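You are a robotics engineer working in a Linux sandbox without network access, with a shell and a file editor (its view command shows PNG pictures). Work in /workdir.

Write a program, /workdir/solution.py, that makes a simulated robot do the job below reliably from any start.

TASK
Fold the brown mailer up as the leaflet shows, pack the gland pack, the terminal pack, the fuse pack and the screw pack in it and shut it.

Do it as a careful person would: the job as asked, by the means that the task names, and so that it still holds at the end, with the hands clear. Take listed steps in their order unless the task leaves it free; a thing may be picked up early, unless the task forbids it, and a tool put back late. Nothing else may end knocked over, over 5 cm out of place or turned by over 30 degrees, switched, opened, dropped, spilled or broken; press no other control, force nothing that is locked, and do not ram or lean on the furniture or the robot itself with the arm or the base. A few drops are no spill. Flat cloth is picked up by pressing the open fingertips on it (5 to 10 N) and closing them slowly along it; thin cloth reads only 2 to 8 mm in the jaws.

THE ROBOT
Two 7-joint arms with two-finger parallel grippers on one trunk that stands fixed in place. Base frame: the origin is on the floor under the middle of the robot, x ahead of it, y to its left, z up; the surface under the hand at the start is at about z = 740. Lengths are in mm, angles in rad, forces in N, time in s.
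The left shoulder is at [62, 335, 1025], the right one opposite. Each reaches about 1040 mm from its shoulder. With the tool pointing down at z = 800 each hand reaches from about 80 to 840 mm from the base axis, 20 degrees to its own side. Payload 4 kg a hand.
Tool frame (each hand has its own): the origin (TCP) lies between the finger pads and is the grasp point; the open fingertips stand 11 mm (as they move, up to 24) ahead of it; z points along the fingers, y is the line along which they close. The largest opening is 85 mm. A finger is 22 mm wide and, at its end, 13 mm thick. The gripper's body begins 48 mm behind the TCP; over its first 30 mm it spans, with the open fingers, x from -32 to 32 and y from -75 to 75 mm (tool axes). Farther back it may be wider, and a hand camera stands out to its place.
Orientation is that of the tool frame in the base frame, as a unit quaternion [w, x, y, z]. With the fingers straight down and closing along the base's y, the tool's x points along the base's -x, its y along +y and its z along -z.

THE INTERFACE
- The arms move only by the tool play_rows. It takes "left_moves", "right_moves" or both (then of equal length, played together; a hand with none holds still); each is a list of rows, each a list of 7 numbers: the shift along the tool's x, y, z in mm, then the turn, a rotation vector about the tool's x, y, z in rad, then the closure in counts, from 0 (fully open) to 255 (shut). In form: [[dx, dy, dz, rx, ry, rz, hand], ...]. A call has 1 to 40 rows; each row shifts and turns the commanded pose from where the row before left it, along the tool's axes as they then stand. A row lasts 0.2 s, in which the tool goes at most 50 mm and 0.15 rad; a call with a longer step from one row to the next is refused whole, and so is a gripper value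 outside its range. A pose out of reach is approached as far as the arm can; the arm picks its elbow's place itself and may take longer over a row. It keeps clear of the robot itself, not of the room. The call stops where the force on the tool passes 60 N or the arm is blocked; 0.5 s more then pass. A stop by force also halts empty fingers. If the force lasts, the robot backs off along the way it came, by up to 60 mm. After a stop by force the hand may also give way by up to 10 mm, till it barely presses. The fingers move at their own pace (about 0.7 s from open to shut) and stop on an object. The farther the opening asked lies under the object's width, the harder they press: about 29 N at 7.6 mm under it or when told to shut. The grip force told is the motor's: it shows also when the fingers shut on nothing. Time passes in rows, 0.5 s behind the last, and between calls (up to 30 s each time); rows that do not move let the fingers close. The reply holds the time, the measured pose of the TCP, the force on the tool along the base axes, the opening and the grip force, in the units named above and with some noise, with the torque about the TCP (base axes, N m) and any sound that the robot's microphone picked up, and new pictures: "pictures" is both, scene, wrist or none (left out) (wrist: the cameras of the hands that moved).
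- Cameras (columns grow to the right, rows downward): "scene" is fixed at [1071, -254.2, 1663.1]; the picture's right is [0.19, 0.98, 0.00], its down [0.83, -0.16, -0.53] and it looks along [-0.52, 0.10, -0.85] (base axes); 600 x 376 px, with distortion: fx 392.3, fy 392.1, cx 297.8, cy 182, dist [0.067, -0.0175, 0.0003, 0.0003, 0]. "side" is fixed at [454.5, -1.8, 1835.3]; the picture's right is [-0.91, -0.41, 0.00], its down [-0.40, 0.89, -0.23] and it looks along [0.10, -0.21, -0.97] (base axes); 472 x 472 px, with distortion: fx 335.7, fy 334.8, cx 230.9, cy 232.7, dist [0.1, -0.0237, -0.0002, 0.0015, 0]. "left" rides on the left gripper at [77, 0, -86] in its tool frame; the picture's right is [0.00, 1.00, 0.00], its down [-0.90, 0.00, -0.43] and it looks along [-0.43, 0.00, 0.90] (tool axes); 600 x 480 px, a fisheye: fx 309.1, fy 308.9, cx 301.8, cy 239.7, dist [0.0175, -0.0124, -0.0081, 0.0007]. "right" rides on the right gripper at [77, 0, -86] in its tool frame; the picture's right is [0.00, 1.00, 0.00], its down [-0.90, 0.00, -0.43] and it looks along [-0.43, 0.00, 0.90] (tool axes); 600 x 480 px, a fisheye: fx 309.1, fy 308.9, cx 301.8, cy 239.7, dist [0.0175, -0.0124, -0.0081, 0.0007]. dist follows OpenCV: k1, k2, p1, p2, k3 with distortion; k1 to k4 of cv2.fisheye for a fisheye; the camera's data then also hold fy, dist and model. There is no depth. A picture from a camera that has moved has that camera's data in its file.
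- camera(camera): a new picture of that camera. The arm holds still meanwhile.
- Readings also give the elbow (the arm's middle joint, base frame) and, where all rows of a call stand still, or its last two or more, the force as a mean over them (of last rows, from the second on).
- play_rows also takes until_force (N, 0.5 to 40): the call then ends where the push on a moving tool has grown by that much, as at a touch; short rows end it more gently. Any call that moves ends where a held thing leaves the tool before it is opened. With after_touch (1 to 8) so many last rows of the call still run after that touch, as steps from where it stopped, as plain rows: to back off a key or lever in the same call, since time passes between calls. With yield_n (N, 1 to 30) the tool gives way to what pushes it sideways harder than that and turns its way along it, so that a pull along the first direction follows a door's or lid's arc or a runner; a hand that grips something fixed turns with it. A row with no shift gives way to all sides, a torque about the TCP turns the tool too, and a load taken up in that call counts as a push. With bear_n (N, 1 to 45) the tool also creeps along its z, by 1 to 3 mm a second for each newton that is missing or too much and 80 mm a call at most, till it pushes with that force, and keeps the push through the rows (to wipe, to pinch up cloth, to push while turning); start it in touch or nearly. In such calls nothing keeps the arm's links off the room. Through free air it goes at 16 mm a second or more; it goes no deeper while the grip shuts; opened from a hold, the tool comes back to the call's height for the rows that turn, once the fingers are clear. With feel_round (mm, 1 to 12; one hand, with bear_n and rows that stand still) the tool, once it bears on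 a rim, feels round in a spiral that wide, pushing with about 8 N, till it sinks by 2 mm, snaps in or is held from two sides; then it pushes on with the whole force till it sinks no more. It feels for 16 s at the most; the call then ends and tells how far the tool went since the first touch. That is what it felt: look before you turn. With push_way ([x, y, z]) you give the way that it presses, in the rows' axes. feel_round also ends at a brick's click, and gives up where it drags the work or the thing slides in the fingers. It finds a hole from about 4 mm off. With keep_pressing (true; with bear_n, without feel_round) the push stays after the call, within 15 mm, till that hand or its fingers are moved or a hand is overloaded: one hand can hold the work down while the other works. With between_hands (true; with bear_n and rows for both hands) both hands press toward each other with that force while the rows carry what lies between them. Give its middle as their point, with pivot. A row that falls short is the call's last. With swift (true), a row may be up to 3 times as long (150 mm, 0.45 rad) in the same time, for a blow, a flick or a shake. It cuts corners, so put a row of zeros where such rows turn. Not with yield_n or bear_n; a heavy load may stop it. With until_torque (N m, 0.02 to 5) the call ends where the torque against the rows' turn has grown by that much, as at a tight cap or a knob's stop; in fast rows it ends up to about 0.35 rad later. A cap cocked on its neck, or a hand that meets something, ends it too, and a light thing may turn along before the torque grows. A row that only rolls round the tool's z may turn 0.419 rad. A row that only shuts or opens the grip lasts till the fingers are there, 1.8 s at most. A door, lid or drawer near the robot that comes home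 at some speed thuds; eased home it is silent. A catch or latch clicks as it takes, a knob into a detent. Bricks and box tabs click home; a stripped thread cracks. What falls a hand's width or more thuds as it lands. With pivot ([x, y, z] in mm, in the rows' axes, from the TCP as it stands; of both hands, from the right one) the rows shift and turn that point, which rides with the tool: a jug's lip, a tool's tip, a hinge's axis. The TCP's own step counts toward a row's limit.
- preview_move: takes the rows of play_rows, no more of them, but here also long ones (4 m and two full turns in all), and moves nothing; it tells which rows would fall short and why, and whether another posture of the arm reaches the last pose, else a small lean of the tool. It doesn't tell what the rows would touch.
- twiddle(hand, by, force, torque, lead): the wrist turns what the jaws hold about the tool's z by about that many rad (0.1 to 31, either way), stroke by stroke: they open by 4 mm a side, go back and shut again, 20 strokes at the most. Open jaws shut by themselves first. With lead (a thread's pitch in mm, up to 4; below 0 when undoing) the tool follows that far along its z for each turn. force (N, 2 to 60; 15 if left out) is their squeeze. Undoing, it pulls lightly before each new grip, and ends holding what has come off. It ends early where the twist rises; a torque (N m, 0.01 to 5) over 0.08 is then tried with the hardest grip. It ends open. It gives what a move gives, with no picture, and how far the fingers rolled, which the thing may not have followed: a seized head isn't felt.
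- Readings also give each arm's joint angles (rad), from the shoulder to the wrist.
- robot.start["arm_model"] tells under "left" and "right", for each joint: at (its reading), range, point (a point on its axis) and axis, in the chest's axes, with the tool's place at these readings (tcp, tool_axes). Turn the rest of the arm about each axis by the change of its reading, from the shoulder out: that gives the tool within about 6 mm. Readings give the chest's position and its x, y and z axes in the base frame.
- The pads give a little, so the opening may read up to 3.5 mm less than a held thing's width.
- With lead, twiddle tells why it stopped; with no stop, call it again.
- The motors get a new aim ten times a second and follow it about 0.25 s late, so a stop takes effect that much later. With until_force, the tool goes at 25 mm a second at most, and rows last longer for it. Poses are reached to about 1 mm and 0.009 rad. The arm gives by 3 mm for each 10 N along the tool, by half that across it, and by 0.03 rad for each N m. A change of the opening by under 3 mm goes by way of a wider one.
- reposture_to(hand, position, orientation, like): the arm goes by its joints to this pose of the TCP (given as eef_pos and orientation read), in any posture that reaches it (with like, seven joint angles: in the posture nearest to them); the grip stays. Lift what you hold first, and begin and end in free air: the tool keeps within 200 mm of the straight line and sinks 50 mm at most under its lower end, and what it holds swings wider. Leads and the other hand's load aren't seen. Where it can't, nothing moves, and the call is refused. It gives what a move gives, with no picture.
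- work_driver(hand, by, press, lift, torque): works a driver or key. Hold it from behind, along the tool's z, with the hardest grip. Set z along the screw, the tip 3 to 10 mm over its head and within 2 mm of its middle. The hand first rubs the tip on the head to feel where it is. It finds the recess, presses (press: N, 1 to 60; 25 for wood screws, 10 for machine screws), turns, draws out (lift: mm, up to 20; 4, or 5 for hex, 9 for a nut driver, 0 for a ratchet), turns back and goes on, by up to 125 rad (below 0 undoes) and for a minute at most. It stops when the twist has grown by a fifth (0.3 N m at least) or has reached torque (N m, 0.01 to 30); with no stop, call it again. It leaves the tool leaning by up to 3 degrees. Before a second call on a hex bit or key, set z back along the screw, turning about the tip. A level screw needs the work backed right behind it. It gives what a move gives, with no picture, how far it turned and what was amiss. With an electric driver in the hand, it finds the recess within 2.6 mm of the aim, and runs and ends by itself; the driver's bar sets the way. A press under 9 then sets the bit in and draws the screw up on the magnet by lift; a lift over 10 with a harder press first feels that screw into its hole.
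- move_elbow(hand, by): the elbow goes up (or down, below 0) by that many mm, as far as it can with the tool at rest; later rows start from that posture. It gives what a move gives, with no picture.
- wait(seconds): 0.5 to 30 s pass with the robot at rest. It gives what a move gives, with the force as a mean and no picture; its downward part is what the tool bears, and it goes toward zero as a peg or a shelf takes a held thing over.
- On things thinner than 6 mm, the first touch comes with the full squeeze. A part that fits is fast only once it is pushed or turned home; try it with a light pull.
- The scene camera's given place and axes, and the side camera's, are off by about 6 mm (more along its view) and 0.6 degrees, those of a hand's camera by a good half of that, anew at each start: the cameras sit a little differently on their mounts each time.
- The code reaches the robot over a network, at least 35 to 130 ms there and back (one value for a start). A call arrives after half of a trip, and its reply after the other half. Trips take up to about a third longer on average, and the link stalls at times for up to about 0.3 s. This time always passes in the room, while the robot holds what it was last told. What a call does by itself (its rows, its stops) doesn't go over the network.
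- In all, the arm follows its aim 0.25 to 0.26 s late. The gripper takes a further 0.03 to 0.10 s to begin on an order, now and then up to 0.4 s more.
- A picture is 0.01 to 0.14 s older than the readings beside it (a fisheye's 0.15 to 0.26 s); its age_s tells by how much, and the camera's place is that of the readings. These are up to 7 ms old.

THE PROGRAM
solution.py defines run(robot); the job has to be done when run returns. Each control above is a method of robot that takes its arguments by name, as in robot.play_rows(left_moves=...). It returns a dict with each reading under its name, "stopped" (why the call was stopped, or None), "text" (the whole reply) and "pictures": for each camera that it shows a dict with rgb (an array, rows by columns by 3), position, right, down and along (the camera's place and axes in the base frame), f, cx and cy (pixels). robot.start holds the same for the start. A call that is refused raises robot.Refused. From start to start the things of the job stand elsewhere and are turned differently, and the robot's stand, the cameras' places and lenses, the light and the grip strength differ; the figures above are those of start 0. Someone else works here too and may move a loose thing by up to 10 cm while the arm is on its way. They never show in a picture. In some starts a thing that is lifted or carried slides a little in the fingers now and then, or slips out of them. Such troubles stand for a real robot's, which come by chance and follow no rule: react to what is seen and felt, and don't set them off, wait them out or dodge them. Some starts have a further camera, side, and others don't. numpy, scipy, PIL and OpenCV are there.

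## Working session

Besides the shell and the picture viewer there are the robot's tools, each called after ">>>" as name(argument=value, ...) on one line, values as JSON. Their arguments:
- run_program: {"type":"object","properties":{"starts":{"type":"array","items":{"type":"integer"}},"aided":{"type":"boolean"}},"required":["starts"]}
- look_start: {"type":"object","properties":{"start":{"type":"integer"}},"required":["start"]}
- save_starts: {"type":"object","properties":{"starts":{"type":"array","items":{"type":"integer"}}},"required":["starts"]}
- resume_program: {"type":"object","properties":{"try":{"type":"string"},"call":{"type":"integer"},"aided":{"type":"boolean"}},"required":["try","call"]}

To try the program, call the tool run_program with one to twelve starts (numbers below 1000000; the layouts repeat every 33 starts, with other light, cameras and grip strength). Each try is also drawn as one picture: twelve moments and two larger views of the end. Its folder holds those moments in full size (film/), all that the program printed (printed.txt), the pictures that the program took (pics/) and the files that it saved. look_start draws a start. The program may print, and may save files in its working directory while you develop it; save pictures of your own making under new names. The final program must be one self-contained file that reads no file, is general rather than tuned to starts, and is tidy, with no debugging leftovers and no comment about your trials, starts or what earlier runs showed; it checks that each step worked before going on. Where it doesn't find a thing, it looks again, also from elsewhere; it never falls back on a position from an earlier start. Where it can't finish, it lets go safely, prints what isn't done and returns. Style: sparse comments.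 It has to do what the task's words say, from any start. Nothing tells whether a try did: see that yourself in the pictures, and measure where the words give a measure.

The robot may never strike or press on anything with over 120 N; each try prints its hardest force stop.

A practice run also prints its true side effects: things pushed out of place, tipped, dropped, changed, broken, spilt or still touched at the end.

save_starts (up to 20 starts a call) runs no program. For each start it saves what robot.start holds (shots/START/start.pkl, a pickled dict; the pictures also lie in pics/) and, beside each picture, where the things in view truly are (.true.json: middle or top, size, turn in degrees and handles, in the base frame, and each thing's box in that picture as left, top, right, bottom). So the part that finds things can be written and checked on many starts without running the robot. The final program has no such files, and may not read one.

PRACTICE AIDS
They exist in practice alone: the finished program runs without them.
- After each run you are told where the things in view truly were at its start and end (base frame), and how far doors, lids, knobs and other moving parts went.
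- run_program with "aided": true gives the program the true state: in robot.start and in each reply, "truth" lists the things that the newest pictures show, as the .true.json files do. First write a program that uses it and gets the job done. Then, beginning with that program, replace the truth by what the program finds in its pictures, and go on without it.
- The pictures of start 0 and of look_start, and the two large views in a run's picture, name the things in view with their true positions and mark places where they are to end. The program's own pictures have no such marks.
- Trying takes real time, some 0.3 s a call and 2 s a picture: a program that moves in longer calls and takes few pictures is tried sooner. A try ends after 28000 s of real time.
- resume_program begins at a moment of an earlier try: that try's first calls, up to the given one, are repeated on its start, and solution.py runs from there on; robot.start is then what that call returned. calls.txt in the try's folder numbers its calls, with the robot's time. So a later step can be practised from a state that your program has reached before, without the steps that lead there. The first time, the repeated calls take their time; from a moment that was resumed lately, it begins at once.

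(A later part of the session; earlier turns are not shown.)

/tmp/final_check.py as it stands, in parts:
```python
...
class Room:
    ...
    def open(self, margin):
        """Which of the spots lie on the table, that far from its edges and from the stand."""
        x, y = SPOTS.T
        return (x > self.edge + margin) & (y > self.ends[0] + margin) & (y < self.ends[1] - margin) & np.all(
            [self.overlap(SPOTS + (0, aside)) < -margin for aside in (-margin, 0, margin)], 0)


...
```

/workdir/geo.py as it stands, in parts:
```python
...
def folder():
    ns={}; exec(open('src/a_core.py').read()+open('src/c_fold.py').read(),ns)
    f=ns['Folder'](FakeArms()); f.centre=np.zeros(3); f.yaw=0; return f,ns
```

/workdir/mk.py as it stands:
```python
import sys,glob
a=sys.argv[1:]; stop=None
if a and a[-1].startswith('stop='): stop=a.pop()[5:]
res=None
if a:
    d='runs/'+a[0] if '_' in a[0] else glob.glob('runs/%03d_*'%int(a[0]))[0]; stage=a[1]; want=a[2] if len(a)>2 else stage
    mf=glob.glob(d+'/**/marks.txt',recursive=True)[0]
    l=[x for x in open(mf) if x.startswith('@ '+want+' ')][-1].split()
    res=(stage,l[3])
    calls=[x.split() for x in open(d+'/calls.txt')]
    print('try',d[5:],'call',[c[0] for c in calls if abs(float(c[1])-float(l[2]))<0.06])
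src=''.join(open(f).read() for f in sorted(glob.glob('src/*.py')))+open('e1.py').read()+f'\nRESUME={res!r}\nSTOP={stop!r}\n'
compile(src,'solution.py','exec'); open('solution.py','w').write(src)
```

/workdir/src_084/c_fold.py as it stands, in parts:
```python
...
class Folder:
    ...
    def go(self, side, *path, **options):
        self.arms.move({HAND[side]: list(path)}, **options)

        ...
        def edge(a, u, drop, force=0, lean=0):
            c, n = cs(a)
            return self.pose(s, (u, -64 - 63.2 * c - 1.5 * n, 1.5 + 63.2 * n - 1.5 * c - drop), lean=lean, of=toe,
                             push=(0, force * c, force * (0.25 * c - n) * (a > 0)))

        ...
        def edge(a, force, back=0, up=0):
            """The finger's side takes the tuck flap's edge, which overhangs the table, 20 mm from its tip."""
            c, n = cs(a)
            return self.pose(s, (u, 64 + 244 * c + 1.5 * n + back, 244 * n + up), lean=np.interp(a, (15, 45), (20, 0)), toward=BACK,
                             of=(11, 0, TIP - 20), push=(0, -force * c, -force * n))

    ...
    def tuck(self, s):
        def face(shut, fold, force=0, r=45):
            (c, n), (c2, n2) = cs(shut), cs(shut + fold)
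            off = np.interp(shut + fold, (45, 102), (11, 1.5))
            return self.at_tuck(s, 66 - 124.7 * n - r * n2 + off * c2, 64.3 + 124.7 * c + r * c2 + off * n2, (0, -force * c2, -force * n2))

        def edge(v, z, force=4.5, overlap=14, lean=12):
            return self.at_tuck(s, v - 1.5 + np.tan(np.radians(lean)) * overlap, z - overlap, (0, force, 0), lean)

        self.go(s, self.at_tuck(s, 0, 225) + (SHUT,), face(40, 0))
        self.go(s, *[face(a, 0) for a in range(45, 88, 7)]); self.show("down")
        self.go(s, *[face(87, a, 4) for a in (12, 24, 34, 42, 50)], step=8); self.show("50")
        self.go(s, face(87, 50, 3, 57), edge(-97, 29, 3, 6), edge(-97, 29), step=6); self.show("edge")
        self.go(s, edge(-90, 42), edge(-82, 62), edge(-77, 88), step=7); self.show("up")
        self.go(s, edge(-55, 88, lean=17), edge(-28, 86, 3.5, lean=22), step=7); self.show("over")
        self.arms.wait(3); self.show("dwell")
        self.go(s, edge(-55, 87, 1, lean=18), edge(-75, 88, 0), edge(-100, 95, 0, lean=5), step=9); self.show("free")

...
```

```bash
cd /workdir; for s in 69 81 66; do echo == $s; f=$(find runs/086_start$s -name log.txt); grep -E "^(--|SEE look|grip|drawn|folded|swung|on lid|held|down|up|50|edge|over|free|near|face|in |deep|off|pressed|end)" $f | tail -22 | cut -c1-250; done
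```

```text
== 69
on lid t649 F=87 L=40 lFE=90 lIW=86 lLW=87 lOW=90 lWT=93 rLW=87 rWT=93 | 464,0,741 y88 t0 | (54.5 11.2 146.1) (0.7 0.8 4.2) | (94.6 -16.2 95.8) (-1.0 -0.9 2.2)
held t659 F=87 L=40 lFE=90 lIW=86 lLW=87 lOW=90 lWT=93 rLW=87 rWT=93 | 464,0,741 y88 t0 | (54.3 11.6 144.9) (-0.2 0.9 0.6) | (105.5 -0.6 49.1) (3.8 2.3 34.7)
down t661 L=88 lFE=90 lIW=86 lLW=89 lOW=90 lWT=93 rFE=90 rIW=87 rLW=89 rWT=93 | 464,0,741 y88 t0 | (56.7 -23.6 68.3) (-0.8 -0.1 1.6) | (105.1 -0.7 49.1) (2.4 3.0 34.3)
up t664 B=91 F=87 L=65 lFE=90 lIW=86 lLW=89 lOW=90 lWT=93 rLW=88 rWT=93 | 464,0,741 y88 t0 | (54.5 47.7 166.6) (0.2 -0.6 -0.6) | (104.5 -0.3 49.0) (2.3 2.7 33.8)
SEE look t667 (466.2 1.3 88.2) err (2.2 1.3 0.2) n790 res0.34 u(0.3 0.4 0.2) F=89 lFE=89 rFE=90 B=89 L=66 lBE=92 rBE=93 rOW=89 rWT=99 rIW=89 lOW=89 lWT=93 lIW=92 lW=88 rW=87 | true B=91 F=87 L=65 lFE=90 lIW=86 lLW=89 lOW=90 lWT=93 rIW=87 rLW=88 rWT=9
-- shut
down t676 B=91 F=87 L=86 T=4 lLW=89 lOW=90 lWT=93 rFE=90 rLW=89 rWT=93 | 464,0,741 y88 t0 | (-24.4 -116.8 71.6) (0.8 -1.3 1.1) | (105.6 -2.8 48.9) (2.0 1.9 34.0)
50 t678 B=91 F=90 L=86 T=51 lLW=89 lOW=90 lWT=93 rFE=90 rIW=87 rLW=89 | 464,0,741 y88 t0 | (-24.0 -101.6 35.6) (-1.5 -3.5 5.8) | (105.7 -3.0 48.9) (2.1 0.9 33.9)
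edge t679 B=91 F=91 L=86 T=52 lLW=89 lOW=90 lWT=93 rFE=90 rIW=87 rLW=89 | 464,0,741 y88 t0 | (-22.5 -105.5 10.2) (1.4 -3.8 0.7) | (105.7 -2.8 48.8) (1.7 2.6 33.8)
up t682 B=85 F=91 L=65 T=75 lLW=89 lOW=90 lWT=93 rFE=90 rLW=88 rWT=93 | 464,0,741 y88 t0 | (-22.3 -85.5 69.4) (0.6 -3.6 0.4) | (105.7 -2.8 48.8) (2.7 2.2 34.0)
over t684 B=85 F=91 L=54 T=124 lLW=89 lOW=90 lWT=93 rFE=90 rLW=88 rWT=93 | 464,0,741 y88 t0 | (-24.0 -32.8 65.4) (0.2 -2.7 0.3) | (105.7 -2.8 48.8) (2.3 1.8 33.7)
free t691 B=85 F=85 L=52 T=70 lLW=88 lOW=90 lWT=93 rFE=90 rLW=88 rWT=92 | 478,6,741 y81 t0 | (-22.1 -112.6 78.2) (0.1 0.4 -0.7) | (106.8 -8.0 43.8) (1.6 -3.9 19.2)
near t696 B=85 F=85 L=54 T=82 lLW=88 lOW=90 lWT=93 rFE=90 rLW=88 rWT=92 | 478,6,741 y81 t0 | (-20.1 -38.1 131.5) (0.6 0.3 1.8) | (107.0 -7.7 43.7) (1.1 -4.2 20.6)
face t698 B=85 F=85 L=56 T=119 lLW=88 lOW=90 lWT=93 rIW=87 rLW=88 rWT=92 | 478,6,741 y81 t0 | (-19.8 -20.0 111.6) (1.5 -2.8 2.6) | (107.0 -7.6 43.7) (1.1 -3.5 19.1)
in t699 B=85 F=85 L=67 T=118 lLW=88 lOW=90 lWT=93 rIW=87 rLW=88 rWT=92 | 477,6,741 y81 t0 | (-21.4 -25.6 84.9) (-1.3 -3.3 3.8) | (107.0 -7.5 43.7) (2.4 -3.2 20.5)
deep t702 B=85 F=85 L=78 T=116 lLW=89 lOW=90 lWT=93 rIW=87 rLW=89 rWT=92 | 477,6,741 y82 t0 | (-21.5 -29.9 77.7) (-0.5 -4.5 8.6) | (107.0 -7.4 43.4) (1.5 -3.1 20.5)
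off t704 B=88 F=85 L=77 T=94 lLW=89 lOW=90 lWT=93 rFE=90 rLW=89 rWT=92 | 477,6,741 y82 t0 | (-19.0 -40.3 125.4) (-0.2 0.3 -0.8) | (106.5 -8.7 43.8) (0.5 -4.8 24.0)
near t708 B=88 F=85 L=89 T=89 lLW=89 lOW=90 lWT=93 rFE=90 rLW=89 rWT=92 | 477,6,741 y82 t0 | (-10.7 -44.6 71.6) (-1.1 -0.4 1.1) | (106.5 -8.5 43.7) (1.6 -5.0 23.5)
pressed t710 B=88 F=85 L=92 T=86 lLW=89 lOW=90 lWT=92 rFE=90 rLW=89 rWT=92 | 477,6,741 y82 t0 | (-9.3 -44.9 66.2) (-1.1 0.2 1.9) | (106.5 -8.4 43.7) (1.3 -5.0 23.4)
off t711 B=88 F=85 L=92 T=86 lLW=89 lOW=90 lWT=92 rFE=90 rLW=89 rWT=92 | 477,6,741 y82 t0 | (-9.8 -43.4 130.7) (-0.3 0.3 -0.5) | (106.5 -8.3 43.7) (0.9 -4.9 23.7)
end t712 B=88 F=85 L=92 T=86 lLW=89 lOW=90 lWT=92 rFE=90 rLW=89 rWT=92 | 476,7,741 y82 t0 | (-10.0 -43.5 130.4) (0.6 0.6 0.5) | (105.0 -0.2 93.1) (-0.0 -0.3 -0.7)
SEE look t714 (476.9 7.5 81.6) err (0.9 0.5 -0.4) n1088 res0.28 u(0.3 0.3 0.1) F=86 lFE=89 rFE=90 B=87 L=91 lBE=92 rBE=93 rOW=89 rWT=99 rIW=89 lOW=89 lWT=93 lIW=92 lW=88 rW=87 T=85 | true B=88 F=85 L=92 T=86 lIW=87 lLW=89 lOW=90 lWT=92 rFE=90 rIW=87 
== 81
on lid t691 L=38 lBE=90 lFE=90 lIW=88 lLW=88 lOW=90 lWT=91 rLW=87 rWT=91 | 468,0,742 y88 t0 | (56.9 10.3 146.4) (1.4 1.8 2.9) | (93.4 -18.3 96.2) (1.7 -1.8 0.3)
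held t701 L=38 lBE=90 lFE=90 lIW=88 lLW=87 lOW=90 lWT=91 rLW=87 rWT=91 | 468,0,741 y88 t0 | (56.6 10.7 146.2) (-0.4 0.9 0.7) | (102.2 -1.1 50.6) (-0.1 1.0 37.1)
down t703 L=86 lBE=90 lFE=90 lIW=88 lLW=89 lOW=90 lWT=91 rFE=90 rLW=89 rWT=91 | 468,0,741 y88 t0 | (56.4 -26.6 71.3) (-0.4 -1.3 1.3) | (102.2 -1.1 50.5) (1.0 0.7 37.9)
up t706 B=91 F=87 L=62 lBE=90 lFE=90 lIW=88 lLW=88 lOW=90 lWT=91 rLW=88 | 468,0,741 y88 t0 | (57.0 45.5 169.0) (0.7 0.9 0.4) | (102.2 -1.1 50.5) (0.4 1.4 37.8)
SEE look t709 (470.2 0.9 88.0) err (2.2 0.9 0.0) n785 res0.30 u(0.4 0.4 0.2) F=89 lFE=89 rFE=89 B=91 L=62 lBE=88 rBE=90 rOW=89 rWT=89 rIW=90 lOW=88 lWT=88 lIW=90 rW=88 | true B=91 F=87 L=62 lIW=88 lLW=88 lOW=90 lWT=91 rIW=88 rLW=88
-- shut
down t716 B=91 F=87 L=85 T=4 lIW=88 lLW=89 lOW=90 lWT=91 rFE=90 rLW=89 | 468,0,741 y88 t0 | (-20.1 -114.3 74.9) (1.2 -0.1 1.1) | (103.2 -1.5 50.4) (1.2 0.9 37.1)
50 t718 B=91 F=90 L=86 T=50 lIW=88 lLW=89 lOW=90 lWT=91 rFE=90 rLW=89 | 468,0,741 y88 t0 | (-20.3 -100.8 37.6) (1.3 -2.9 5.1) | (103.2 -1.5 50.4) (-0.1 0.5 37.8)
edge t720 B=91 F=91 L=87 T=51 lIW=88 lLW=89 lOW=90 lWT=91 rFE=90 rLW=89 | 468,0,741 y88 t0 | (-20.4 -106.4 11.7) (0.7 -4.3 0.7) | (103.2 -1.5 50.4) (0.5 0.8 38.0)
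up t723 B=85 F=91 L=66 T=74 lIW=88 lLW=88 lOW=90 lWT=91 rFE=90 rLW=88 | 468,0,741 y88 t0 | (-20.0 -85.7 70.2) (-0.5 -4.0 0.9) | (103.2 -1.4 50.5) (0.5 1.3 36.5)
over t725 B=85 F=91 L=57 T=127 lIW=88 lLW=88 lOW=90 lWT=91 rLW=88 rWT=91 | 468,0,741 y88 t0 | (-21.3 -32.7 66.2) (0.2 -3.2 1.4) | (103.2 -1.3 50.4) (0.4 0.9 37.6)
free t731 B=85 F=85 L=56 T=73 lIW=88 lLW=88 lOW=90 lWT=91 rFE=90 rLW=88 | 468,0,741 y88 t0 | (-20.2 -111.7 79.5) (-0.8 -1.0 1.3) | (103.3 -1.2 50.4) (-0.8 0.8 36.9)
near t737 B=85 F=85 L=56 T=73 lIW=88 lLW=88 lOW=90 lWT=91 rLW=88 rWT=91 | 468,0,741 y88 t0 | (-19.6 -37.3 128.7) (0.3 -0.8 -0.6) | (103.3 -1.1 50.2) (0.9 2.4 37.6)
face t738 B=85 F=85 L=57 T=106 lIW=88 lLW=88 lOW=90 lWT=91 rLW=88 rWT=91 | 468,0,741 y88 t0 | (-20.6 -18.3 110.8) (0.7 -1.1 2.2) | (103.3 -1.1 50.2) (1.1 1.2 37.9)
in t740 B=85 F=85 L=73 T=102 lIW=88 lLW=88 lOW=90 lWT=91 rLW=88 rWT=91 | 468,0,741 y88 t0 | (-20.1 -26.7 83.0) (0.7 -2.8 3.3) | (103.3 -1.1 50.2) (0.5 2.3 37.7)
deep t742 B=85 F=85 L=85 T=89 lIW=88 lLW=89 lOW=90 lWT=91 rLW=89 rWT=91 | 468,0,741 y88 t0 | (-20.0 -29.1 72.4) (-1.4 -2.7 3.0) | (103.3 -1.0 50.5) (0.9 1.1 36.5)
off t744 B=86 F=85 L=85 T=90 lIW=88 lLW=89 lOW=90 lWT=91 rLW=89 rWT=91 | 468,0,741 y88 t0 | (-20.1 -41.0 126.8) (0.2 0.0 0.2) | (103.3 -1.0 50.4) (1.5 1.1 37.1)
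near t747 F=85 L=92 T=86 lIW=88 lLW=89 lOW=90 lWT=91 rFE=90 rLW=89 rWT=91 | 468,0,741 y88 t0 | (-9.4 -44.8 70.2) (0.1 -1.3 2.2) | (103.3 -1.0 50.4) (-0.1 1.1 37.2)
pressed t749 F=85 L=94 T=84 lIW=88 lLW=89 lOW=90 lWT=91 rFE=90 rLW=89 rWT=91 | 468,0,741 y88 t0 | (-9.9 -44.8 65.7) (-0.2 -1.0 2.0) | (103.3 -0.9 50.3) (0.8 1.3 37.4)
off t750 B=86 F=85 L=94 T=84 lIW=88 lLW=89 lOW=90 lWT=91 rLW=89 rWT=91 | 468,0,741 y88 t0 | (-9.7 -45.1 130.4) (-0.6 0.4 -0.1) | (103.3 -0.9 50.3) (1.4 2.3 36.8)
end t751 B=86 F=85 L=94 T=84 lIW=88 lLW=89 lOW=90 lWT=91 rLW=89 rWT=91 | 468,0,741 y88 t0 | (-9.6 -45.7 129.7) (-0.1 -0.6 0.1) | (104.8 1.1 93.5) (0.6 -0.1 0.5)
SEE look t753 (468.5 -0.1 88.3) err (0.5 -0.1 0.3) n1225 res0.25 u(0.3 0.2 0.1) F=85 lFE=89 rFE=89 B=86 L=91 lBE=88 rBE=90 rOW=89 rWT=89 rIW=90 lOW=88 lWT=88 lIW=90 rW=88 T=78 | true B=86 F=85 L=94 T=84 lFE=90 lIW=88 lLW=89 lOW=90 lWT=91 rFE=90 rIW=8
== 66
on lid t623 L=39 lBE=90 lFE=90 lIW=86 lLW=88 lOW=90 lWT=93 rLW=87 rWT=93 | 466,0,741 y88 t0 | (54.1 10.7 146.5) (-0.2 1.7 3.7) | (94.1 -17.9 95.8) (-0.2 -1.4 -0.4)
held t632 L=39 lBE=90 lFE=90 lIW=86 lLW=87 lOW=90 lWT=93 rLW=87 rWT=93 | 467,0,741 y87 t0 | (54.4 10.7 145.8) (-0.6 0.8 1.5) | (102.5 -1.0 50.3) (2.8 1.6 37.8)
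down t634 L=86 lBE=90 lFE=90 lIW=86 lLW=89 lOW=90 lWT=93 rFE=90 rLW=89 rWT=93 | 467,0,741 y87 t0 | (55.1 -27.5 72.1) (-0.6 -0.5 2.1) | (102.4 -1.0 50.3) (3.5 2.4 36.2)
up t637 B=91 F=87 L=62 lBE=90 lFE=90 lIW=86 lLW=88 lOW=90 lWT=93 rLW=88 | 467,0,741 y87 t0 | (52.7 45.5 169.9) (-0.4 -1.1 -1.2) | (102.2 -1.0 50.2) (2.4 1.3 38.1)
SEE look t640 (468.6 -1.5 87.6) err (1.6 -1.5 0.6) n657 res0.32 u(0.4 0.4 0.2) F=89 lFE=90 rFE=89 B=91 L=62 lBE=92 rBE=91 rOW=89 rWT=90 rIW=90 lOW=89 lWT=90 lW=88 rW=89 | true B=91 F=87 L=62 lLW=89 lOW=90 lWT=93 rIW=86 rLW=88 rWT=93
-- shut
down t647 B=91 F=87 L=85 T=3 lLW=89 lOW=90 lWT=93 rFE=90 rLW=89 rWT=93 | 467,0,741 y88 t0 | (-18.6 -112.8 76.3) (-0.1 0.1 0.0) | (100.4 -2.5 50.1) (2.6 2.8 37.0)
50 t649 B=91 F=90 L=86 T=48 lLW=89 lOW=90 lWT=93 rFE=90 rIW=86 rLW=89 | 467,0,741 y88 t0 | (-19.6 -101.1 38.3) (0.1 -3.0 4.8) | (100.3 -2.6 50.2) (2.1 2.5 36.5)
edge t651 B=91 F=91 L=87 T=50 lLW=89 lOW=90 lWT=93 rFE=90 rIW=86 rLW=89 | 467,0,741 y88 t0 | (-20.4 -106.7 12.0) (-0.5 -5.6 0.5) | (100.3 -2.5 50.1) (2.1 2.5 36.5)
up t654 B=85 F=91 L=66 T=73 lLW=89 lOW=90 lWT=93 rFE=90 rLW=88 rWT=93 | 467,0,741 y88 t0 | (-20.1 -86.7 71.2) (1.8 -4.3 1.1) | (100.2 -2.5 50.1) (1.5 2.5 36.4)
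over t656 B=85 F=91 L=56 T=127 lLW=89 lOW=90 lWT=93 rFE=90 rLW=88 rWT=93 | 466,0,741 y88 t0 | (-21.2 -32.6 67.0) (0.2 -1.4 -0.2) | (100.2 -2.4 50.1) (1.8 3.0 37.3)
free t662 B=85 F=91 L=54 T=73 lLW=89 lOW=90 lWT=93 rFE=90 rLW=88 rWT=93 | 466,0,741 y88 t0 | (-21.0 -111.5 79.4) (-0.1 -0.7 -0.4) | (100.4 -2.4 50.0) (3.0 2.5 36.3)
near t668 B=85 F=91 L=55 T=74 lLW=89 lOW=90 lWT=93 rFE=90 rLW=88 rWT=93 | 467,0,741 y88 t0 | (-20.6 -36.8 129.3) (0.8 -0.4 0.9) | (100.4 -2.3 49.9) (1.5 2.2 37.1)
face t669 B=85 F=91 L=57 T=109 lLW=89 lOW=90 lWT=93 rIW=86 rLW=88 rWT=93 | 467,0,741 y88 t0 | (-20.4 -17.4 107.8) (-1.8 -1.2 -0.2) | (100.3 -2.4 49.9) (2.4 3.3 36.8)
in t671 B=85 F=91 L=73 T=103 lLW=89 lOW=90 lWT=93 rFE=90 rLW=88 rWT=93 | 467,0,741 y88 t0 | (-19.9 -26.4 81.8) (0.5 -1.8 3.2) | (100.2 -2.3 49.9) (1.1 2.3 35.8)
deep t673 B=85 F=91 L=85 T=93 lLW=89 lOW=90 lWT=93 rFE=90 rLW=89 rWT=93 | 466,0,741 y88 t0 | (-19.4 -28.8 71.8) (0.3 -3.7 2.9) | (100.1 -2.4 49.8) (2.4 2.6 36.3)
off t675 B=86 F=91 L=86 T=93 lLW=89 lOW=90 lWT=93 rFE=90 rLW=89 rWT=93 | 467,0,741 y88 t0 | (-20.0 -40.4 125.0) (0.7 -0.1 -0.4) | (100.2 -2.4 49.8) (2.3 2.8 35.4)
near t678 B=86 F=91 L=91 T=88 lLW=89 lOW=90 lWT=93 rFE=90 rLW=89 rWT=93 | 467,0,741 y88 t0 | (-9.1 -44.0 70.9) (-0.2 -1.2 0.8) | (100.2 -2.4 49.7) (1.1 3.1 36.0)
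pressed t680 B=86 F=91 L=94 T=85 lLW=89 lOW=90 lWT=93 rFE=90 rLW=89 rWT=93 | 467,0,741 y88 t0 | (-9.6 -43.5 65.2) (0.1 0.8 2.2) | (100.2 -2.4 49.7) (1.4 2.4 35.8)
off t681 B=86 F=91 L=94 T=85 lLW=89 lOW=90 lWT=93 rFE=90 rLW=89 rWT=93 | 467,0,741 y88 t0 | (-12.1 -45.4 130.9) (-0.7 0.5 0.9) | (100.2 -2.4 49.7) (1.5 2.1 35.7)
end t682 B=86 F=91 L=94 T=85 lLW=89 lOW=90 lWT=93 rFE=90 rLW=89 rWT=93 | 467,0,741 y88 t0 | (-11.8 -45.7 129.8) (-0.1 0.2 -0.2) | (103.9 0.0 92.4) (0.7 0.1 -0.6)
SEE look t684 (467.9 -0.6 87.7) err (0.9 -0.6 -0.3) n1268 res0.28 u(0.2 0.3 0.1) F=91 lFE=90 rFE=89 B=86 L=91 lBE=92 rBE=91 rOW=89 rWT=90 rIW=90 lOW=89 lWT=90 lW=88 rW=89 T=86 | true B=86 F=91 L=94 T=85 lIW=87 lLW=89 lOW=90 lWT=93 rBE=90 rFE=90 rIW=8
```

View /workdir/runs/086_start69/film.png

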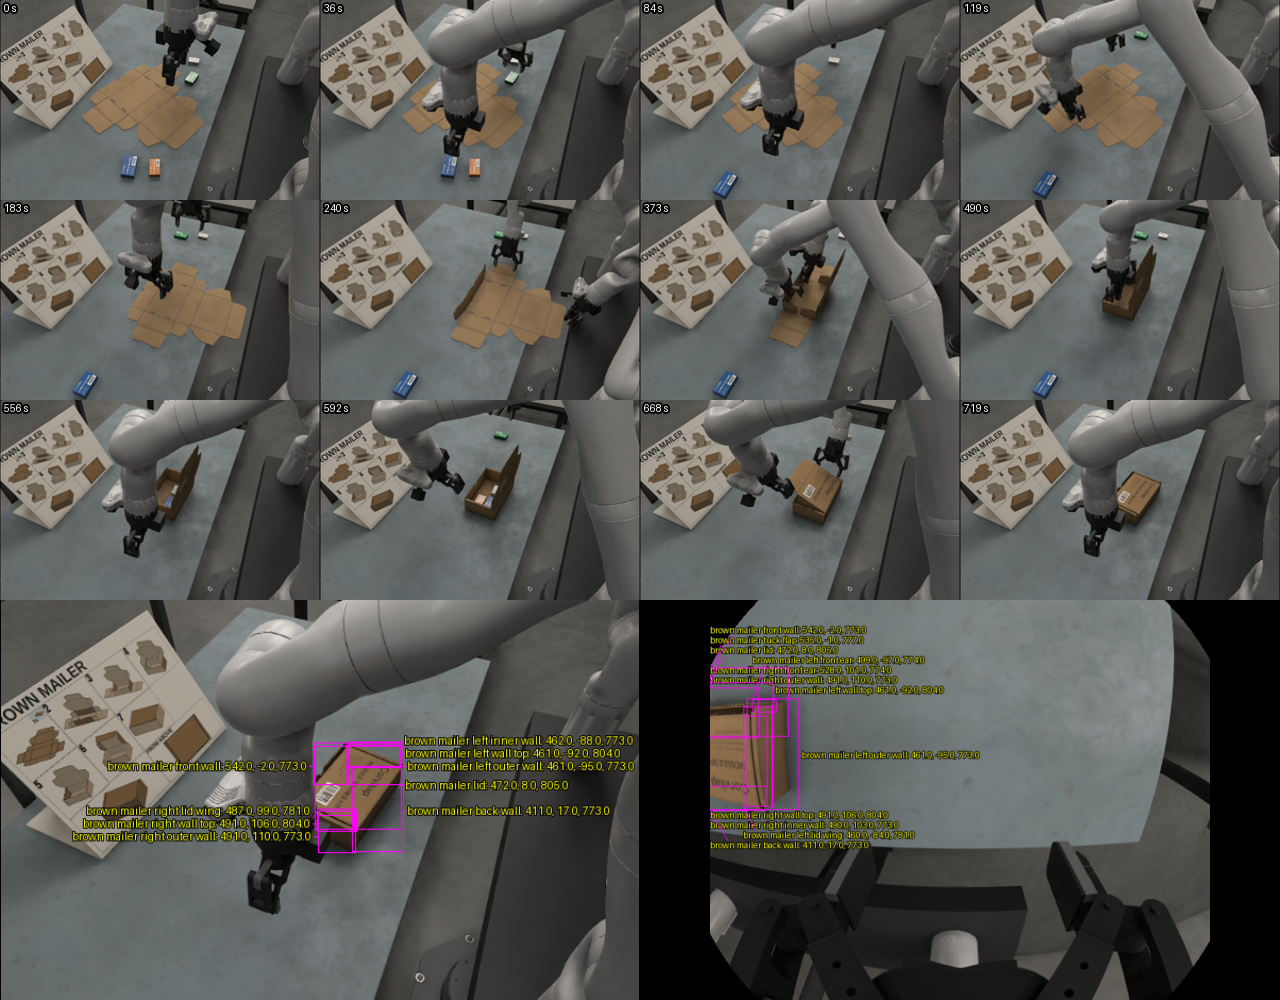

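```bash
cd /workdir && python3 - <<'E'
p='src/c_fold.py'; s=open(p).read()
old='self.go(s, edge(-55, 87, 1, lean=18), edge(-75, 88, 0), edge(-100, 95, 0, lean=5), step=9)'
new='self.go(s, edge(-38, 91, 2, lean=17), edge(-55, 92, 1, lean=13), edge(-75, 92, 0, lean=10), edge(-100, 97, 0, lean=5), step=9)'
assert old in s; open(p,'w').write(s.replace(old,new))
E
python3 mk.py
```

```text
(no output)
```

>>> run_program(starts=[82,85,90,92,95,97,98,76,68,83], aided=true)

```text
start 82: the program ran to its end; ended at 685 s after 381 calls; force stops 0; side effects: none; picture: runs/087_start82/film.png
truly, at the start (base frame, mm): brown mailer middle [599.0, -20.0, 741.0], turned 4.0 degrees; gland pack middle [636.0, 352.0, 751.0], turned 162.0 degrees; brown mailer inside top [598.0, -16.0, 743.0], turned 4.0 degrees; terminal pack middle [600.0, -247.0, 750.0], turned -162.0 degrees; fuse pack middle [436.0, 231.0, 749.0], turned 123.0 degrees; screw pack middle [569.0, -397.0, 749.0], turned -37.0 degrees; brown mailer left front ear middle [477.0, -124.0, 741.0], turned to -0.0 degrees (shut 90.0, open 0.0); brown mailer left lid wing middle [470.0, 162.0, 741.0], turned to 0.0 degrees (shut 90.0, open 0.0); brown mailer front wall middle [606.0, -115.0, 741.0], turned to 0.0 degrees (shut 90.0, open 0.0); brown mailer tuck flap middle [579.0, 259.0, 741.0], turned to -0.0 degrees (shut 90.0, open 0.0); brown mailer lid middle [585.0, 169.0, 741.0], turned to 0.0 degrees (shut 90.0, open 0.0); brown mailer left outer wall middle [464.0, -30.0, 741.0], turned to -0.0 degrees (shut 90.0, open 0.0); brown mailer left wall top middle [429.0, -33.0, 741.0], turned to -0.0 degrees (shut 90.0, open 0.0); brown mailer left inner wall middle [395.0, -35.0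, 741.0], turned to -0.0 degrees (shut 90.0, open 0.0); brown mailer left back ear middle [464.0, 64.0, 741.0], turned to 0.0 degrees (shut 90.0, open 0.0); brown mailer back wall middle [592.0, 75.0, 741.0], turned to -0.0 degrees (shut 90.0, open 0.0)
truly, at the end (base frame, mm): brown mailer middle [470.0, -1.0, 741.0], turned 87.0 degrees; brown mailer left wall top middle [466.0, -101.0, 804.0], turned to 92.8 degrees (shut 90.0, open 0.0); brown mailer right wall top middle [475.0, 99.0, 804.0], turned to 91.8 degrees (shut 90.0, open 0.0); brown mailer left outer wall middle [466.0, -104.0, 773.0], turned to 89.6 degrees (shut 90.0, open 0.0); brown mailer right outer wall middle [475.0, 103.0, 773.0], turned to 89.6 degrees (shut 90.0, open 0.0); brown mailer left lid wing middle [463.0, -93.0, 781.0], turned to 88.8 degrees (shut 90.0, open 0.0); brown mailer right lid wing middle [471.0, 92.0, 781.0], turned to 88.9 degrees (shut 90.0, open 0.0); brown mailer left inner wall middle [466.0, -97.0, 773.0], turned to 86.7 degrees (shut 90.0, open 0.0); brown mailer right inner wall middle [475.0, 96.0, 773.0], turned to 87.5 degrees (shut 90.0, open 0.0); brown mailer lid middle [466.0, -1.0, 805.0], turned to 92.4 degrees (shut 90.0, open 0.0); brown mailer back wall middle [405.0, 2.0, 773.0], turned to 87.3 degrees (shut 90.0, open 0.0); brown mailer tuck flap middle [529.0, -3.0, 777.0], turned to 87.0 degrees (shut 90.0, open 0.0); brown mailer front wall middle [534.0, -4.0, 773.0], turned to 91.2 degrees (shut 90.0, open 0.0)
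truly, parts that move: brown mailer left front ear turns from 90 (shut) to 0 (open) degrees: -0 at the start, -27.9 to 161.1 on the way, 89.5 at the end; brown mailer left lid wing turns from 90 (shut) to 0 (open) degrees: 0 at the start, 0 to 95.1 on the way, 88.8 at the end; brown mailer front wall turns from 90 (shut) to 0 (open) degrees: 0 at the start, 0 to 147 on the way, 91.2 at the end; brown mailer tuck flap turns from 90 (shut) to 0 (open) degrees: -0 at the start, -0 to 127.1 on the way, 87 at the end; brown mailer lid turns from 90 (shut) to 0 (open) degrees: 0 at the start, -0.9 to 92.4 on the way, 92.4 at the end; brown mailer left outer wall turns from 90 (shut) to 0 (open) degrees: -0 at the start, -0.1 to 90.5 on the way, 89.6 at the end; brown mailer left wall top turns from 90 (shut) to 0 (open) degrees: -0 at the start, -0.4 to 98.6 on the way, 92.8 at the end; brown mailer left inner wall turns from 90 (shut) to 0 (open) degrees: -0 at the start, -0 to 109.6 on the way, 86.7 at the end
AGAIN the terminal pack isn't held as it should be t36
reached shut

start 85: the program ran to its end; ended at 731 s after 404 calls; force stops 0; side effects: none; picture: runs/087_start85/film.png
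truly, at the start (base frame, mm): brown mailer middle [617.0, 48.0, 741.0], turned -171.0 degrees; gland pack middle [437.0, 203.0, 751.0], turned -121.0 degrees; brown mailer inside top [618.0, 44.0, 743.0], turned -171.0 degrees; terminal pack middle [394.0, -380.0, 750.0], turned -118.0 degrees; fuse pack middle [479.0, 381.0, 749.0], turned 57.0 degrees; screw pack middle [378.0, -232.0, 749.0], turned 174.0 degrees; brown mailer right lid wing middle [532.0, -158.0, 741.0], turned to 0.0 degrees (shut 90.0, open 0.0); brown mailer right front ear middle [476.0, 122.0, 741.0], turned to -0.0 degrees (shut 90.0, open 0.0); brown mailer tuck flap middle [660.0, -228.0, 741.0], turned to -0.0 degrees (shut 90.0, open 0.0); brown mailer right back ear middle [504.0, -64.0, 741.0], turned to 0.0 degrees (shut 90.0, open 0.0); brown mailer lid middle [646.0, -139.0, 741.0], turned to 0.0 degrees (shut 90.0, open 0.0); brown mailer front wall middle [603.0, 142.0, 741.0], turned to 0.0 degrees (shut 90.0, open 0.0); brown mailer back wall middle [632.0, -46.0, 741.0], turned to -0.0 degrees (shut 90.0, open 0.0); brown mailer right outer wall middle [484.0, 28.0, 741.0], turned to 0.0 degrees (shut 90.0, open 0.0); brown mailer right wall top middle [449.0, 22.0, 741.0], turned to 0.0 degrees (shut 90.0, open 0.0); brown mailer right inner wall middle [415.0, 17.0, 741.0], turned to 0.0 degrees (shut 90.0, open 0.0)
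truly, at the end (base frame, mm): brown mailer middle [468.0, 0.0, 741.0], turned 90.0 degrees; brown mailer left wall top middle [469.0, -100.0, 804.0], turned to 92.3 degrees (shut 90.0, open 0.0); brown mailer right wall top middle [468.0, 100.0, 804.0], turned to 91.6 degrees (shut 90.0, open 0.0); brown mailer left outer wall middle [469.0, -104.0, 773.0], turned to 89.6 degrees (shut 90.0, open 0.0); brown mailer right outer wall middle [468.0, 103.0, 773.0], turned to 89.6 degrees (shut 90.0, open 0.0); brown mailer left lid wing middle [465.0, -93.0, 781.0], turned to 88.9 degrees (shut 90.0, open 0.0); brown mailer left inner wall middle [469.0, -96.0, 773.0], turned to 87.1 degrees (shut 90.0, open 0.0); brown mailer right lid wing middle [464.0, 92.0, 781.0], turned to 89.0 degrees (shut 90.0, open 0.0); brown mailer right inner wall middle [468.0, 96.0, 773.0], turned to 87.7 degrees (shut 90.0, open 0.0); brown mailer right front ear middle [502.0, 100.0, 771.0], turned to 89.6 degrees (shut 90.0, open 0.0); brown mailer lid middle [463.0, 0.0, 805.0], turned to 92.9 degrees (shut 90.0, open 0.0); brown mailer back wall middle [403.0, 0.0, 773.0], turned to 87.0 degrees (shut 90.0, open 0.0); brown mailer tuck flap middle [527.0, 0.0, 777.0], turned to 86.5 degrees (shut 90.0, open 0.0); brown mailer front wall middle [532.0, 0.0, 773.0], turned to 91.2 degrees (shut 90.0, open 0.0)
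truly, parts that move: brown mailer right lid wing turns from 90 (shut) to 0 (open) degrees: 0 at the start, -0.5 to 94.3 on the way, 89 at the end; brown mailer right front ear turns from 90 (shut) to 0 (open) degrees: -0 at the start, -30.4 to 162.7 on the way, 89.6 at the end; brown mailer tuck flap turns from 90 (shut) to 0 (open) degrees: -0 at the start, -0 to 130.1 on the way, 86.5 at the end; brown mailer right back ear turns from 90 (shut) to 0 (open) degrees: 0 at the start, -34.2 to 159.8 on the way, 89.5 at the end; brown mailer lid turns from 90 (shut) to 0 (open) degrees: 0 at the start, 0 to 92.9 on the way, 92.9 at the end; brown mailer front wall turns from 90 (shut) to 0 (open) degrees: 0 at the start, 0 to 147.7 on the way, 91.2 at the end; brown mailer back wall turns from 90 (shut) to 0 (open) degrees: -0 at the start, -0 to 149.5 on the way, 87 at the end; brown mailer right outer wall turns from 90 (shut) to 0 (open) degrees: 0 at the start, 0 to 90.5 on the way, 89.6 at the end
reached shut

start 90: the program ran to its end; ended at 877 s after 468 calls; force stops 0; side effects: none; picture: runs/087_start90/film.png
truly, at the start (base frame, mm): brown mailer middle [421.0, 114.0, 741.0], turned -113.0 degrees; gland pack middle [644.0, 291.0, 751.0], turned 93.0 degrees; brown mailer inside top [424.0, 112.0, 743.0], turned -113.0 degrees; terminal pack middle [488.0, -200.0, 750.0], turned 173.0 degrees; fuse pack middle [363.0, 377.0, 749.0], turned 2.0 degrees; screw pack middle [406.0, -235.0, 749.0], turned -96.0 degrees; brown mailer right lid wing middle [551.0, -67.0, 741.0], turned to 0.0 degrees (shut 90.0, open 0.0); brown mailer right back ear middle [457.0, -41.0, 741.0], turned to 0.0 degrees (shut 90.0, open 0.0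); brown mailer lid middle [595.0, 40.0, 741.0], turned to -0.0 degrees (shut 90.0, open 0.0); brown mailer left inner wall middle [500.0, 302.0, 741.0], turned to 0.0 degrees (shut 90.0, open 0.0); brown mailer left wall top middle [487.0, 270.0, 741.0], turned to 0.0 degrees (shut 90.0, open 0.0); brown mailer back wall middle [509.0, 77.0, 741.0], turned to -0.0 degrees (shut 90.0, open 0.0); brown mailer tuck flap middle [678.0, 5.0, 741.0], turned to -0.0 degrees (shut 90.0, open 0.0); brown mailer left outer wall middle [473.0, 238.0, 741.0], turned to 0.0 degrees (shut 90.0, open 0.0); brown mailer right outer wall middle [368.0, -10.0, 741.0], turned to 0.0 degrees (shut 90.0, open 0.0); brown mailer right wall top middle [354.0, -42.0, 741.0], turned to 0.0 degrees (shut 90.0, open 0.0)
truly, at the end (base frame, mm): brown mailer left wall top middle [461.0, -101.0, 804.0], turned to 91.3 degrees (shut 90.0, open 0.0); brown mailer right wall top middle [468.0, 99.0, 804.0], turned to 92.5 degrees (shut 90.0, open 0.0); brown mailer left outer wall middle [461.0, -105.0, 773.0], turned to 89.6 degrees (shut 90.0, open 0.0); brown mailer right outer wall middle [468.0, 102.0, 773.0], turned to 89.6 degrees (shut 90.0, open 0.0); brown mailer left lid wing middle [458.0, -93.0, 781.0], turned to 88.8 degrees (shut 90.0, open 0.0); brown mailer right lid wing middle [464.0, 91.0, 781.0], turned to 88.9 degrees (shut 90.0, open 0.0); brown mailer left inner wall middle [462.0, -98.0, 773.0], turned to 88.2 degrees (shut 90.0, open 0.0); brown mailer right inner wall middle [468.0, 95.0, 773.0], turned to 86.9 degrees (shut 90.0, open 0.0); brown mailer lid middle [460.0, -1.0, 805.0], turned to 93.0 degrees (shut 90.0, open 0.0); brown mailer back wall middle [399.0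, 1.0, 773.0], turned to 86.8 degrees (shut 90.0, open 0.0); brown mailer tuck flap middle [524.0, -3.0, 777.0], turned to 86.4 degrees (shut 90.0, open 0.0); brown mailer front wall middle [528.0, -3.0, 773.0], turned to 91.2 degrees (shut 90.0, open 0.0)
truly, parts that move: brown mailer right lid wing turns from 90 (shut) to 0 (open) degrees: 0 at the start, -1.2 to 94.2 on the way, 88.9 at the end; brown mailer right back ear turns from 90 (shut) to 0 (open) degrees: 0 at the start, -31.7 to 159.3 on the way, 89.5 at the end; brown mailer lid turns from 90 (shut) to 0 (open) degrees: -0 at the start, -0 to 93 on the way, 93 at the end; brown mailer left inner wall turns from 90 (shut) to 0 (open) degrees: 0 at the start, 0 to 109.9 on the way, 88.2 at the end; brown mailer left wall top turns from 90 (shut) to 0 (open) degrees: 0 at the start, -0.4 to 98.1 on the way, 91.3 at the end; brown mailer back wall turns from 90 (shut) to 0 (open) degrees: -0 at the start, -0 to 148.9 on the way, 86.8 at the end; brown mailer tuck flap turns from 90 (shut) to 0 (open) degrees: -0 at the start, -1.3 to 125.4 on the way, 86.4 at the end; brown mailer left outer wall turns from 90 (shut) to 0 (open) degrees: 0 at the start, 0 to 90.5 on the way, 89.6 at the end
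AGAIN stopped in row 3 (right hand): the force on the tool changed by as much as was asked; the commanded pose t37
AGAIN stopped in row 3 (left hand): the held thing left the tool; the commanded pose is now the measured one t82
AGAIN side wall t587
AGAIN stopped in row 11 (right hand): the force on the tool changed by as much as was asked; the commanded pos t708
reached shut

start 92: the program ran to its end; ended at 739 s after 416 calls; force stops 0; side effects: none; picture: runs/087_start92/film.png
truly, at the start (base frame, mm): brown mailer middle [559.0, -3.0, 741.0], turned -87.0 degrees; gland pack middle [658.0, 256.0, 751.0], turned 76.0 degrees; brown mailer inside top [563.0, -3.0, 743.0], turned -87.0 degrees; terminal pack middle [720.0, -285.0, 750.0], turned 37.0 degrees; fuse pack middle [457.0, 219.0, 749.0], turned 143.0 degrees; screw pack middle [498.0, -364.0, 749.0], turned 169.0 degrees; brown mailer left inner wall middle [550.0, 201.0, 742.0], turned to 0.0 degrees (shut 90.0, open 0.0); brown mailer left wall top middle [552.0, 167.0, 742.0], turned to 0.0 degrees (shut 90.0, open 0.0); brown mailer left front ear middle [459.0, 121.0, 742.0], turned to 0.0 degrees (shut 90.0, open 0.0); brown mailer left outer wall middle [553.0, 132.0, 741.0], turned to 0.0 degrees (shut 90.0, open 0.0); brown mailer left back ear middle [648.0, 129.0, 741.0], turned to 0.0 degrees (shut 90.0, open 0.0); brown mailer right front ear middle [471.0, -136.0, 742.0], turned to -0.0 degrees (shut 90.0, open 0.0); brown mailer right inner wall middle [568.0, -207.0, 742.0], turned to 0.0 degrees (shut 90.0, open 0.0); brown mailer right wall top middle [567.0, -173.0, 742.0], turned to 0.0 degrees (shut 90.0, open 0.0); brown mailer right outer wall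 middle [565.0, -138.0, 742.0], turned to 0.0 degrees (shut 90.0, open 0.0); brown mailer front wall middle [464.0, -7.0, 742.0], turned to 0.0 degrees (shut 90.0, open 0.0)
truly, at the end (base frame, mm): brown mailer middle [468.0, 2.0, 741.0], turned 92.0 degrees; brown mailer right wall top middle [464.0, 102.0, 804.0], turned to 92.1 degrees (shut 90.0, open 0.0); brown mailer left wall top middle [471.0, -99.0, 804.0], turned to 92.8 degrees (shut 90.0, open 0.0); brown mailer right outer wall middle [464.0, 105.0, 773.0], turned to 89.6 degrees (shut 90.0, open 0.0); brown mailer right lid wing middle [461.0, 94.0, 781.0], turned to 89.0 degrees (shut 90.0, open 0.0); brown mailer right inner wall middle [465.0, 98.0, 773.0], turned to 87.3 degrees (shut 90.0, open 0.0); brown mailer left outer wall middle [471.0, -102.0, 773.0], turned to 89.6 degrees (shut 90.0, open 0.0); brown mailer right front ear middle [499.0, 103.0, 771.0], turned to 89.6 degrees (shut 90.0, open 0.0); brown mailer left lid wing middle [467.0, -91.0, 781.0], turned to 88.7 degrees (shut 90.0, open 0.0); brown mailer left inner wall middle [471.0, -95.0, 773.0], turned to 86.8 degrees (shut 90.0, open 0.0); brown mailer lid middle [462.0, 1.0, 804.0], turned to 93.5 degrees (shut 90.0, open 0.0); brown mailer tuck flap middle [526.0, 3.0, 776.0], turned to 85.8 degrees (shut 90.0, open 0.0); brown mailer back wall middle [402.0, -1.0, 773.0], turned to 86.6 degrees (shut 90.0, open 0.0); brown mailer front wall middle [531.0, 4.0, 773.0], turned to 91.2 degrees (shut 90.0, open 0.0)
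truly, parts that move: brown mailer left inner wall turns from 90 (shut) to 0 (open) degrees: 0 at the start, 0 to 106.7 on the way, 86.8 at the end; brown mailer left wall top turns from 90 (shut) to 0 (open) degrees: 0 at the start, -0.5 to 98.1 on the way, 92.8 at the end; brown mailer left front ear turns from 90 (shut) to 0 (open) degrees: 0 at the start, -27.9 to 162.2 on the way, 90.3 at the end; brown mailer left outer wall turns from 90 (shut) to 0 (open) degrees: 0 at the start, -0.1 to 90.5 on the way, 89.6 at the end; brown mailer left back ear turns from 90 (shut) to 0 (open) degrees: 0 at the start, -42.6 to 155.2 on the way, 90.1 at the end; brown mailer right front ear turns from 90 (shut) to 0 (open) degrees: -0 at the start, -27.9 to 159.8 on the way, 89.6 at the end; brown mailer right inner wall turns from 90 (shut) to 0 (open) degrees: 0 at the start, 0 to 107.1 on the way, 87.3 at the end; brown mailer right wall top turns from 90 (shut) to 0 (open) degrees: 0 at the start, 0 to 98.2 on the way, 92.1 at the end
AGAIN stopped in row 8 (left hand): the held thing left the tool; the commanded pose is now the measured one t57
AGAIN the screw pack isn't held as it should be t99
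reached shut

start 95: the program ran to its end; ended at 723 s after 400 calls; force stops 0; side effects: none; picture: runs/087_start95/film.png
truly, at the start (base frame, mm): brown mailer middle [459.0, -112.0, 741.0], turned -116.0 degrees; gland pack middle [624.0, 220.0, 751.0], turned 60.0 degrees; brown mailer inside top [462.0, -113.0, 743.0], turned -116.0 degrees; terminal pack middle [470.0, -451.0, 750.0], turned 80.0 degrees; fuse pack middle [514.0, 272.0, 749.0], turned -58.0 degrees; screw pack middle [376.0, -399.0, 749.0], turned -139.0 degrees; brown mailer left inner wall middle [548.0, 72.0, 741.0], turned to 0.0 degrees (shut 90.0, open 0.0); brown mailer right back ear middle [487.0, -269.0, 741.0], turned to 0.0 degrees (shut 90.0, open 0.0); brown mailer left wall top middle [533.0, 41.0, 741.0], turned to 0.0 degrees (shut 90.0, open 0.0); brown mailer right lid wing middle [580.0, -299.0, 741.0], turned to 0.0 degrees (shut 90.0, open 0.0); brown mailer left outer wall middle [517.0, 10.0, 741.0], turned to 0.0 degrees (shut 90.0, open 0.0); brown mailer left front ear middle [430.0, 45.0, 741.0], turned to -0.0 degrees (shut 90.0, open 0.0); brown mailer right inner wall middle [370.0, -295.0, 741.0], turned to 0.0 degrees (shut 90.0, open 0.0); brown mailer right wall top middle [385.0, -265.0, 741.0], turned to 0.0 degrees (shut 90.0, open 0.0); brown mailer right outer wall middle [400.0, -233.0, 741.0], turned to 0.0 degrees (shut 90.0, open 0.0); brown mailer left back ear middle [599.0, -37.0, 741.0], turned to 0.0 degrees (shut 90.0, open 0.0)
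truly, at the end (base frame, mm): brown mailer middle [469.0, 1.0, 741.0], turned 90.0 degrees; brown mailer right wall top middle [469.0, 101.0, 805.0], turned to 90.0 degrees (shut 90.0, open 0.0); brown mailer left wall top middle [468.0, -100.0, 804.0], turned to 92.9 degrees (shut 90.0, open 0.0); brown mailer right outer wall middle [469.0, 104.0, 773.0], turned to 89.6 degrees (shut 90.0, open 0.0); brown mailer left outer wall middle [468.0, -103.0, 773.0], turned to 89.6 degrees (shut 90.0, open 0.0); brown mailer right lid wing middle [466.0, 93.0, 781.0], turned to 89.0 degrees (shut 90.0, open 0.0); brown mailer right inner wall middle [469.0, 97.0, 773.0], turned to 89.3 degrees (shut 90.0, open 0.0); brown mailer left lid wing middle [464.0, -92.0, 781.0], turned to 88.8 degrees (shut 90.0, open 0.0); brown mailer left inner wall middle [468.0, -96.0, 773.0], turned to 86.6 degrees (shut 90.0, open 0.0); brown mailer right front ear middle [504.0, 101.0, 771.0], turned to 89.6 degrees (shut 90.0, open 0.0); brown mailer lid middle [464.0, 1.0, 804.0], turned to 93.4 degrees (shut 90.0, open 0.0); brown mailer back wall middle [403.0, 1.0, 773.0], turned to 86.9 degrees (shut 90.0, open 0.0); brown mailer tuck flap middle [528.0, 0.0, 776.0], turned to 86.0 degrees (shut 90.0, open 0.0); brown mailer front wall middle [532.0, 0.0, 773.0], turned to 91.2 degrees (shut 90.0, open 0.0)
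truly, parts that move: brown mailer left inner wall turns from 90 (shut) to 0 (open) degrees: 0 at the start, 0 to 109.2 on the way, 86.6 at the end; brown mailer right back ear turns from 90 (shut) to 0 (open) degrees: 0 at the start, -42.9 to 158.9 on the way, 89.5 at the end; brown mailer left wall top turns from 90 (shut) to 0 (open) degrees: 0 at the start, -0.5 to 98.4 on the way, 92.9 at the end; brown mailer right lid wing turns from 90 (shut) to 0 (open) degrees: 0 at the start, -0.3 to 94.8 on the way, 89 at the end; brown mailer left outer wall turns from 90 (shut) to 0 (open) degrees: 0 at the start, 0 to 90.5 on the way, 89.6 at the end; brown mailer left front ear turns from 90 (shut) to 0 (open) degrees: -0 at the start, -31.3 to 161.9 on the way, 89.7 at the end; brown mailer right inner wall turns from 90 (shut) to 0 (open) degrees: 0 at the start, 0 to 108 on the way, 89.3 at the end; brown mailer right wall top turns from 90 (shut) to 0 (open) degrees: 0 at the start, -0.2 to 98.4 on the way, 90 at the end
reached shut

start 97: the program ran to its end; ended at 605 s after 320 calls; force stops 1, the hardest at 60 N; side effects: none; picture: runs/087_start97/film.png
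truly, at the start (base frame, mm): brown mailer middle [574.0, 14.0, 741.0], turned -127.0 degrees; gland pack middle [589.0, 244.0, 751.0], turned -168.0 degrees; brown mailer inside top [577.0, 12.0, 743.0], turned -127.0 degrees; terminal pack middle [640.0, -319.0, 750.0], turned 57.0 degrees; fuse pack middle [479.0, 359.0, 749.0], turned -130.0 degrees; screw pack middle [403.0, -239.0, 749.0], turned 13.0 degrees; brown mailer right inner wall middle [450.0, -149.0, 741.0], turned to 0.0 degrees (shut 90.0, open 0.0); brown mailer left front ear middle [577.0, 173.0, 741.0], turned to -0.0 degrees (shut 90.0, open 0.0); brown mailer right wall top middle [471.0, -121.0, 741.0], turned to 0.0 degrees (shut 90.0, open 0.0); brown mailer right outer wall middle [492.0, -93.0, 741.0], turned to 0.0 degrees (shut 90.0, open 0.0); brown mailer front wall middle [498.0, 72.0, 741.0], turned to 0.0 degrees (shut 90.0, open 0.0); brown mailer right back ear middle [571.0, -145.0, 741.0], turned to 0.0 degrees (shut 90.0, open 0.0); brown mailer right front ear middle [421.0, -31.0, 741.0], turned to -0.0 degrees (shut 90.0, open 0.0); brown mailer left outer wall middle [655.0, 121.0, 741.0], turned to 0.0 degrees (shut 90.0, open 0.0); brown mailer left wall top middle [677.0, 149.0, 741.0], turned to 0.0 degrees (shut 90.0, open 0.0); brown mailer left inner wall middle [697.0, 177.0, 741.0], turned to 0.0 degrees (shut 90.0, open 0.0)
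truly, at the end (base frame, mm): brown mailer middle [500.0, -35.0, 741.0], turned 95.0 degrees; gland pack middle [611.0, 443.0, 751.0], turned 180.0 degrees; brown mailer inside top [496.0, -35.0, 743.0], turned 95.0 degrees; terminal pack middle [610.0, -445.0, 750.0], turned 0.0 degrees; fuse pack middle [501.0, 484.0, 749.0], turned 180.0 degrees; screw pack middle [503.0, -484.0, 749.0], turned 0.0 degrees; brown mailer left lid wing middle [437.0, -156.0, 868.0], turned to 0.4 degrees (shut 90.0, open 0.0); brown mailer left wall top middle [508.0, -135.0, 804.0], turned to 93.5 degrees (shut 90.0, open 0.0); brown mailer right lid wing middle [439.0, 63.0, 869.0], turned to 61.8 degrees (shut 90.0, open 0.0); brown mailer right wall top middle [488.0, 98.0, 796.0], turned to 97.2 degrees (shut 90.0, open 0.0); brown mailer left front ear middle [545.0, -132.0, 773.0], turned to 89.5 degrees (shut 90.0, open 0.0); brown mailer right inner wall middle [491.0, 65.0, 807.0], turned to 7.0 degrees (shut 90.0, open 0.0); brown mailer tuck flap middle [423.0, -42.0, 957.0], turned to 0.8 degrees (shut 90.0, open 0.0); brown mailer left outer wall middle [509.0, -138.0, 773.0], turned to 89.5 degrees (shut 90.0, open 0.0); brown mailer left inner wall middle [508.0, -131.0, 773.0], turned to 85.8 degrees (shut 90.0, open 0.0); brown mailer left back ear middle [471.0, -138.0, 774.0], turned to 89.5 degrees (shut 90.0, open 0.0)
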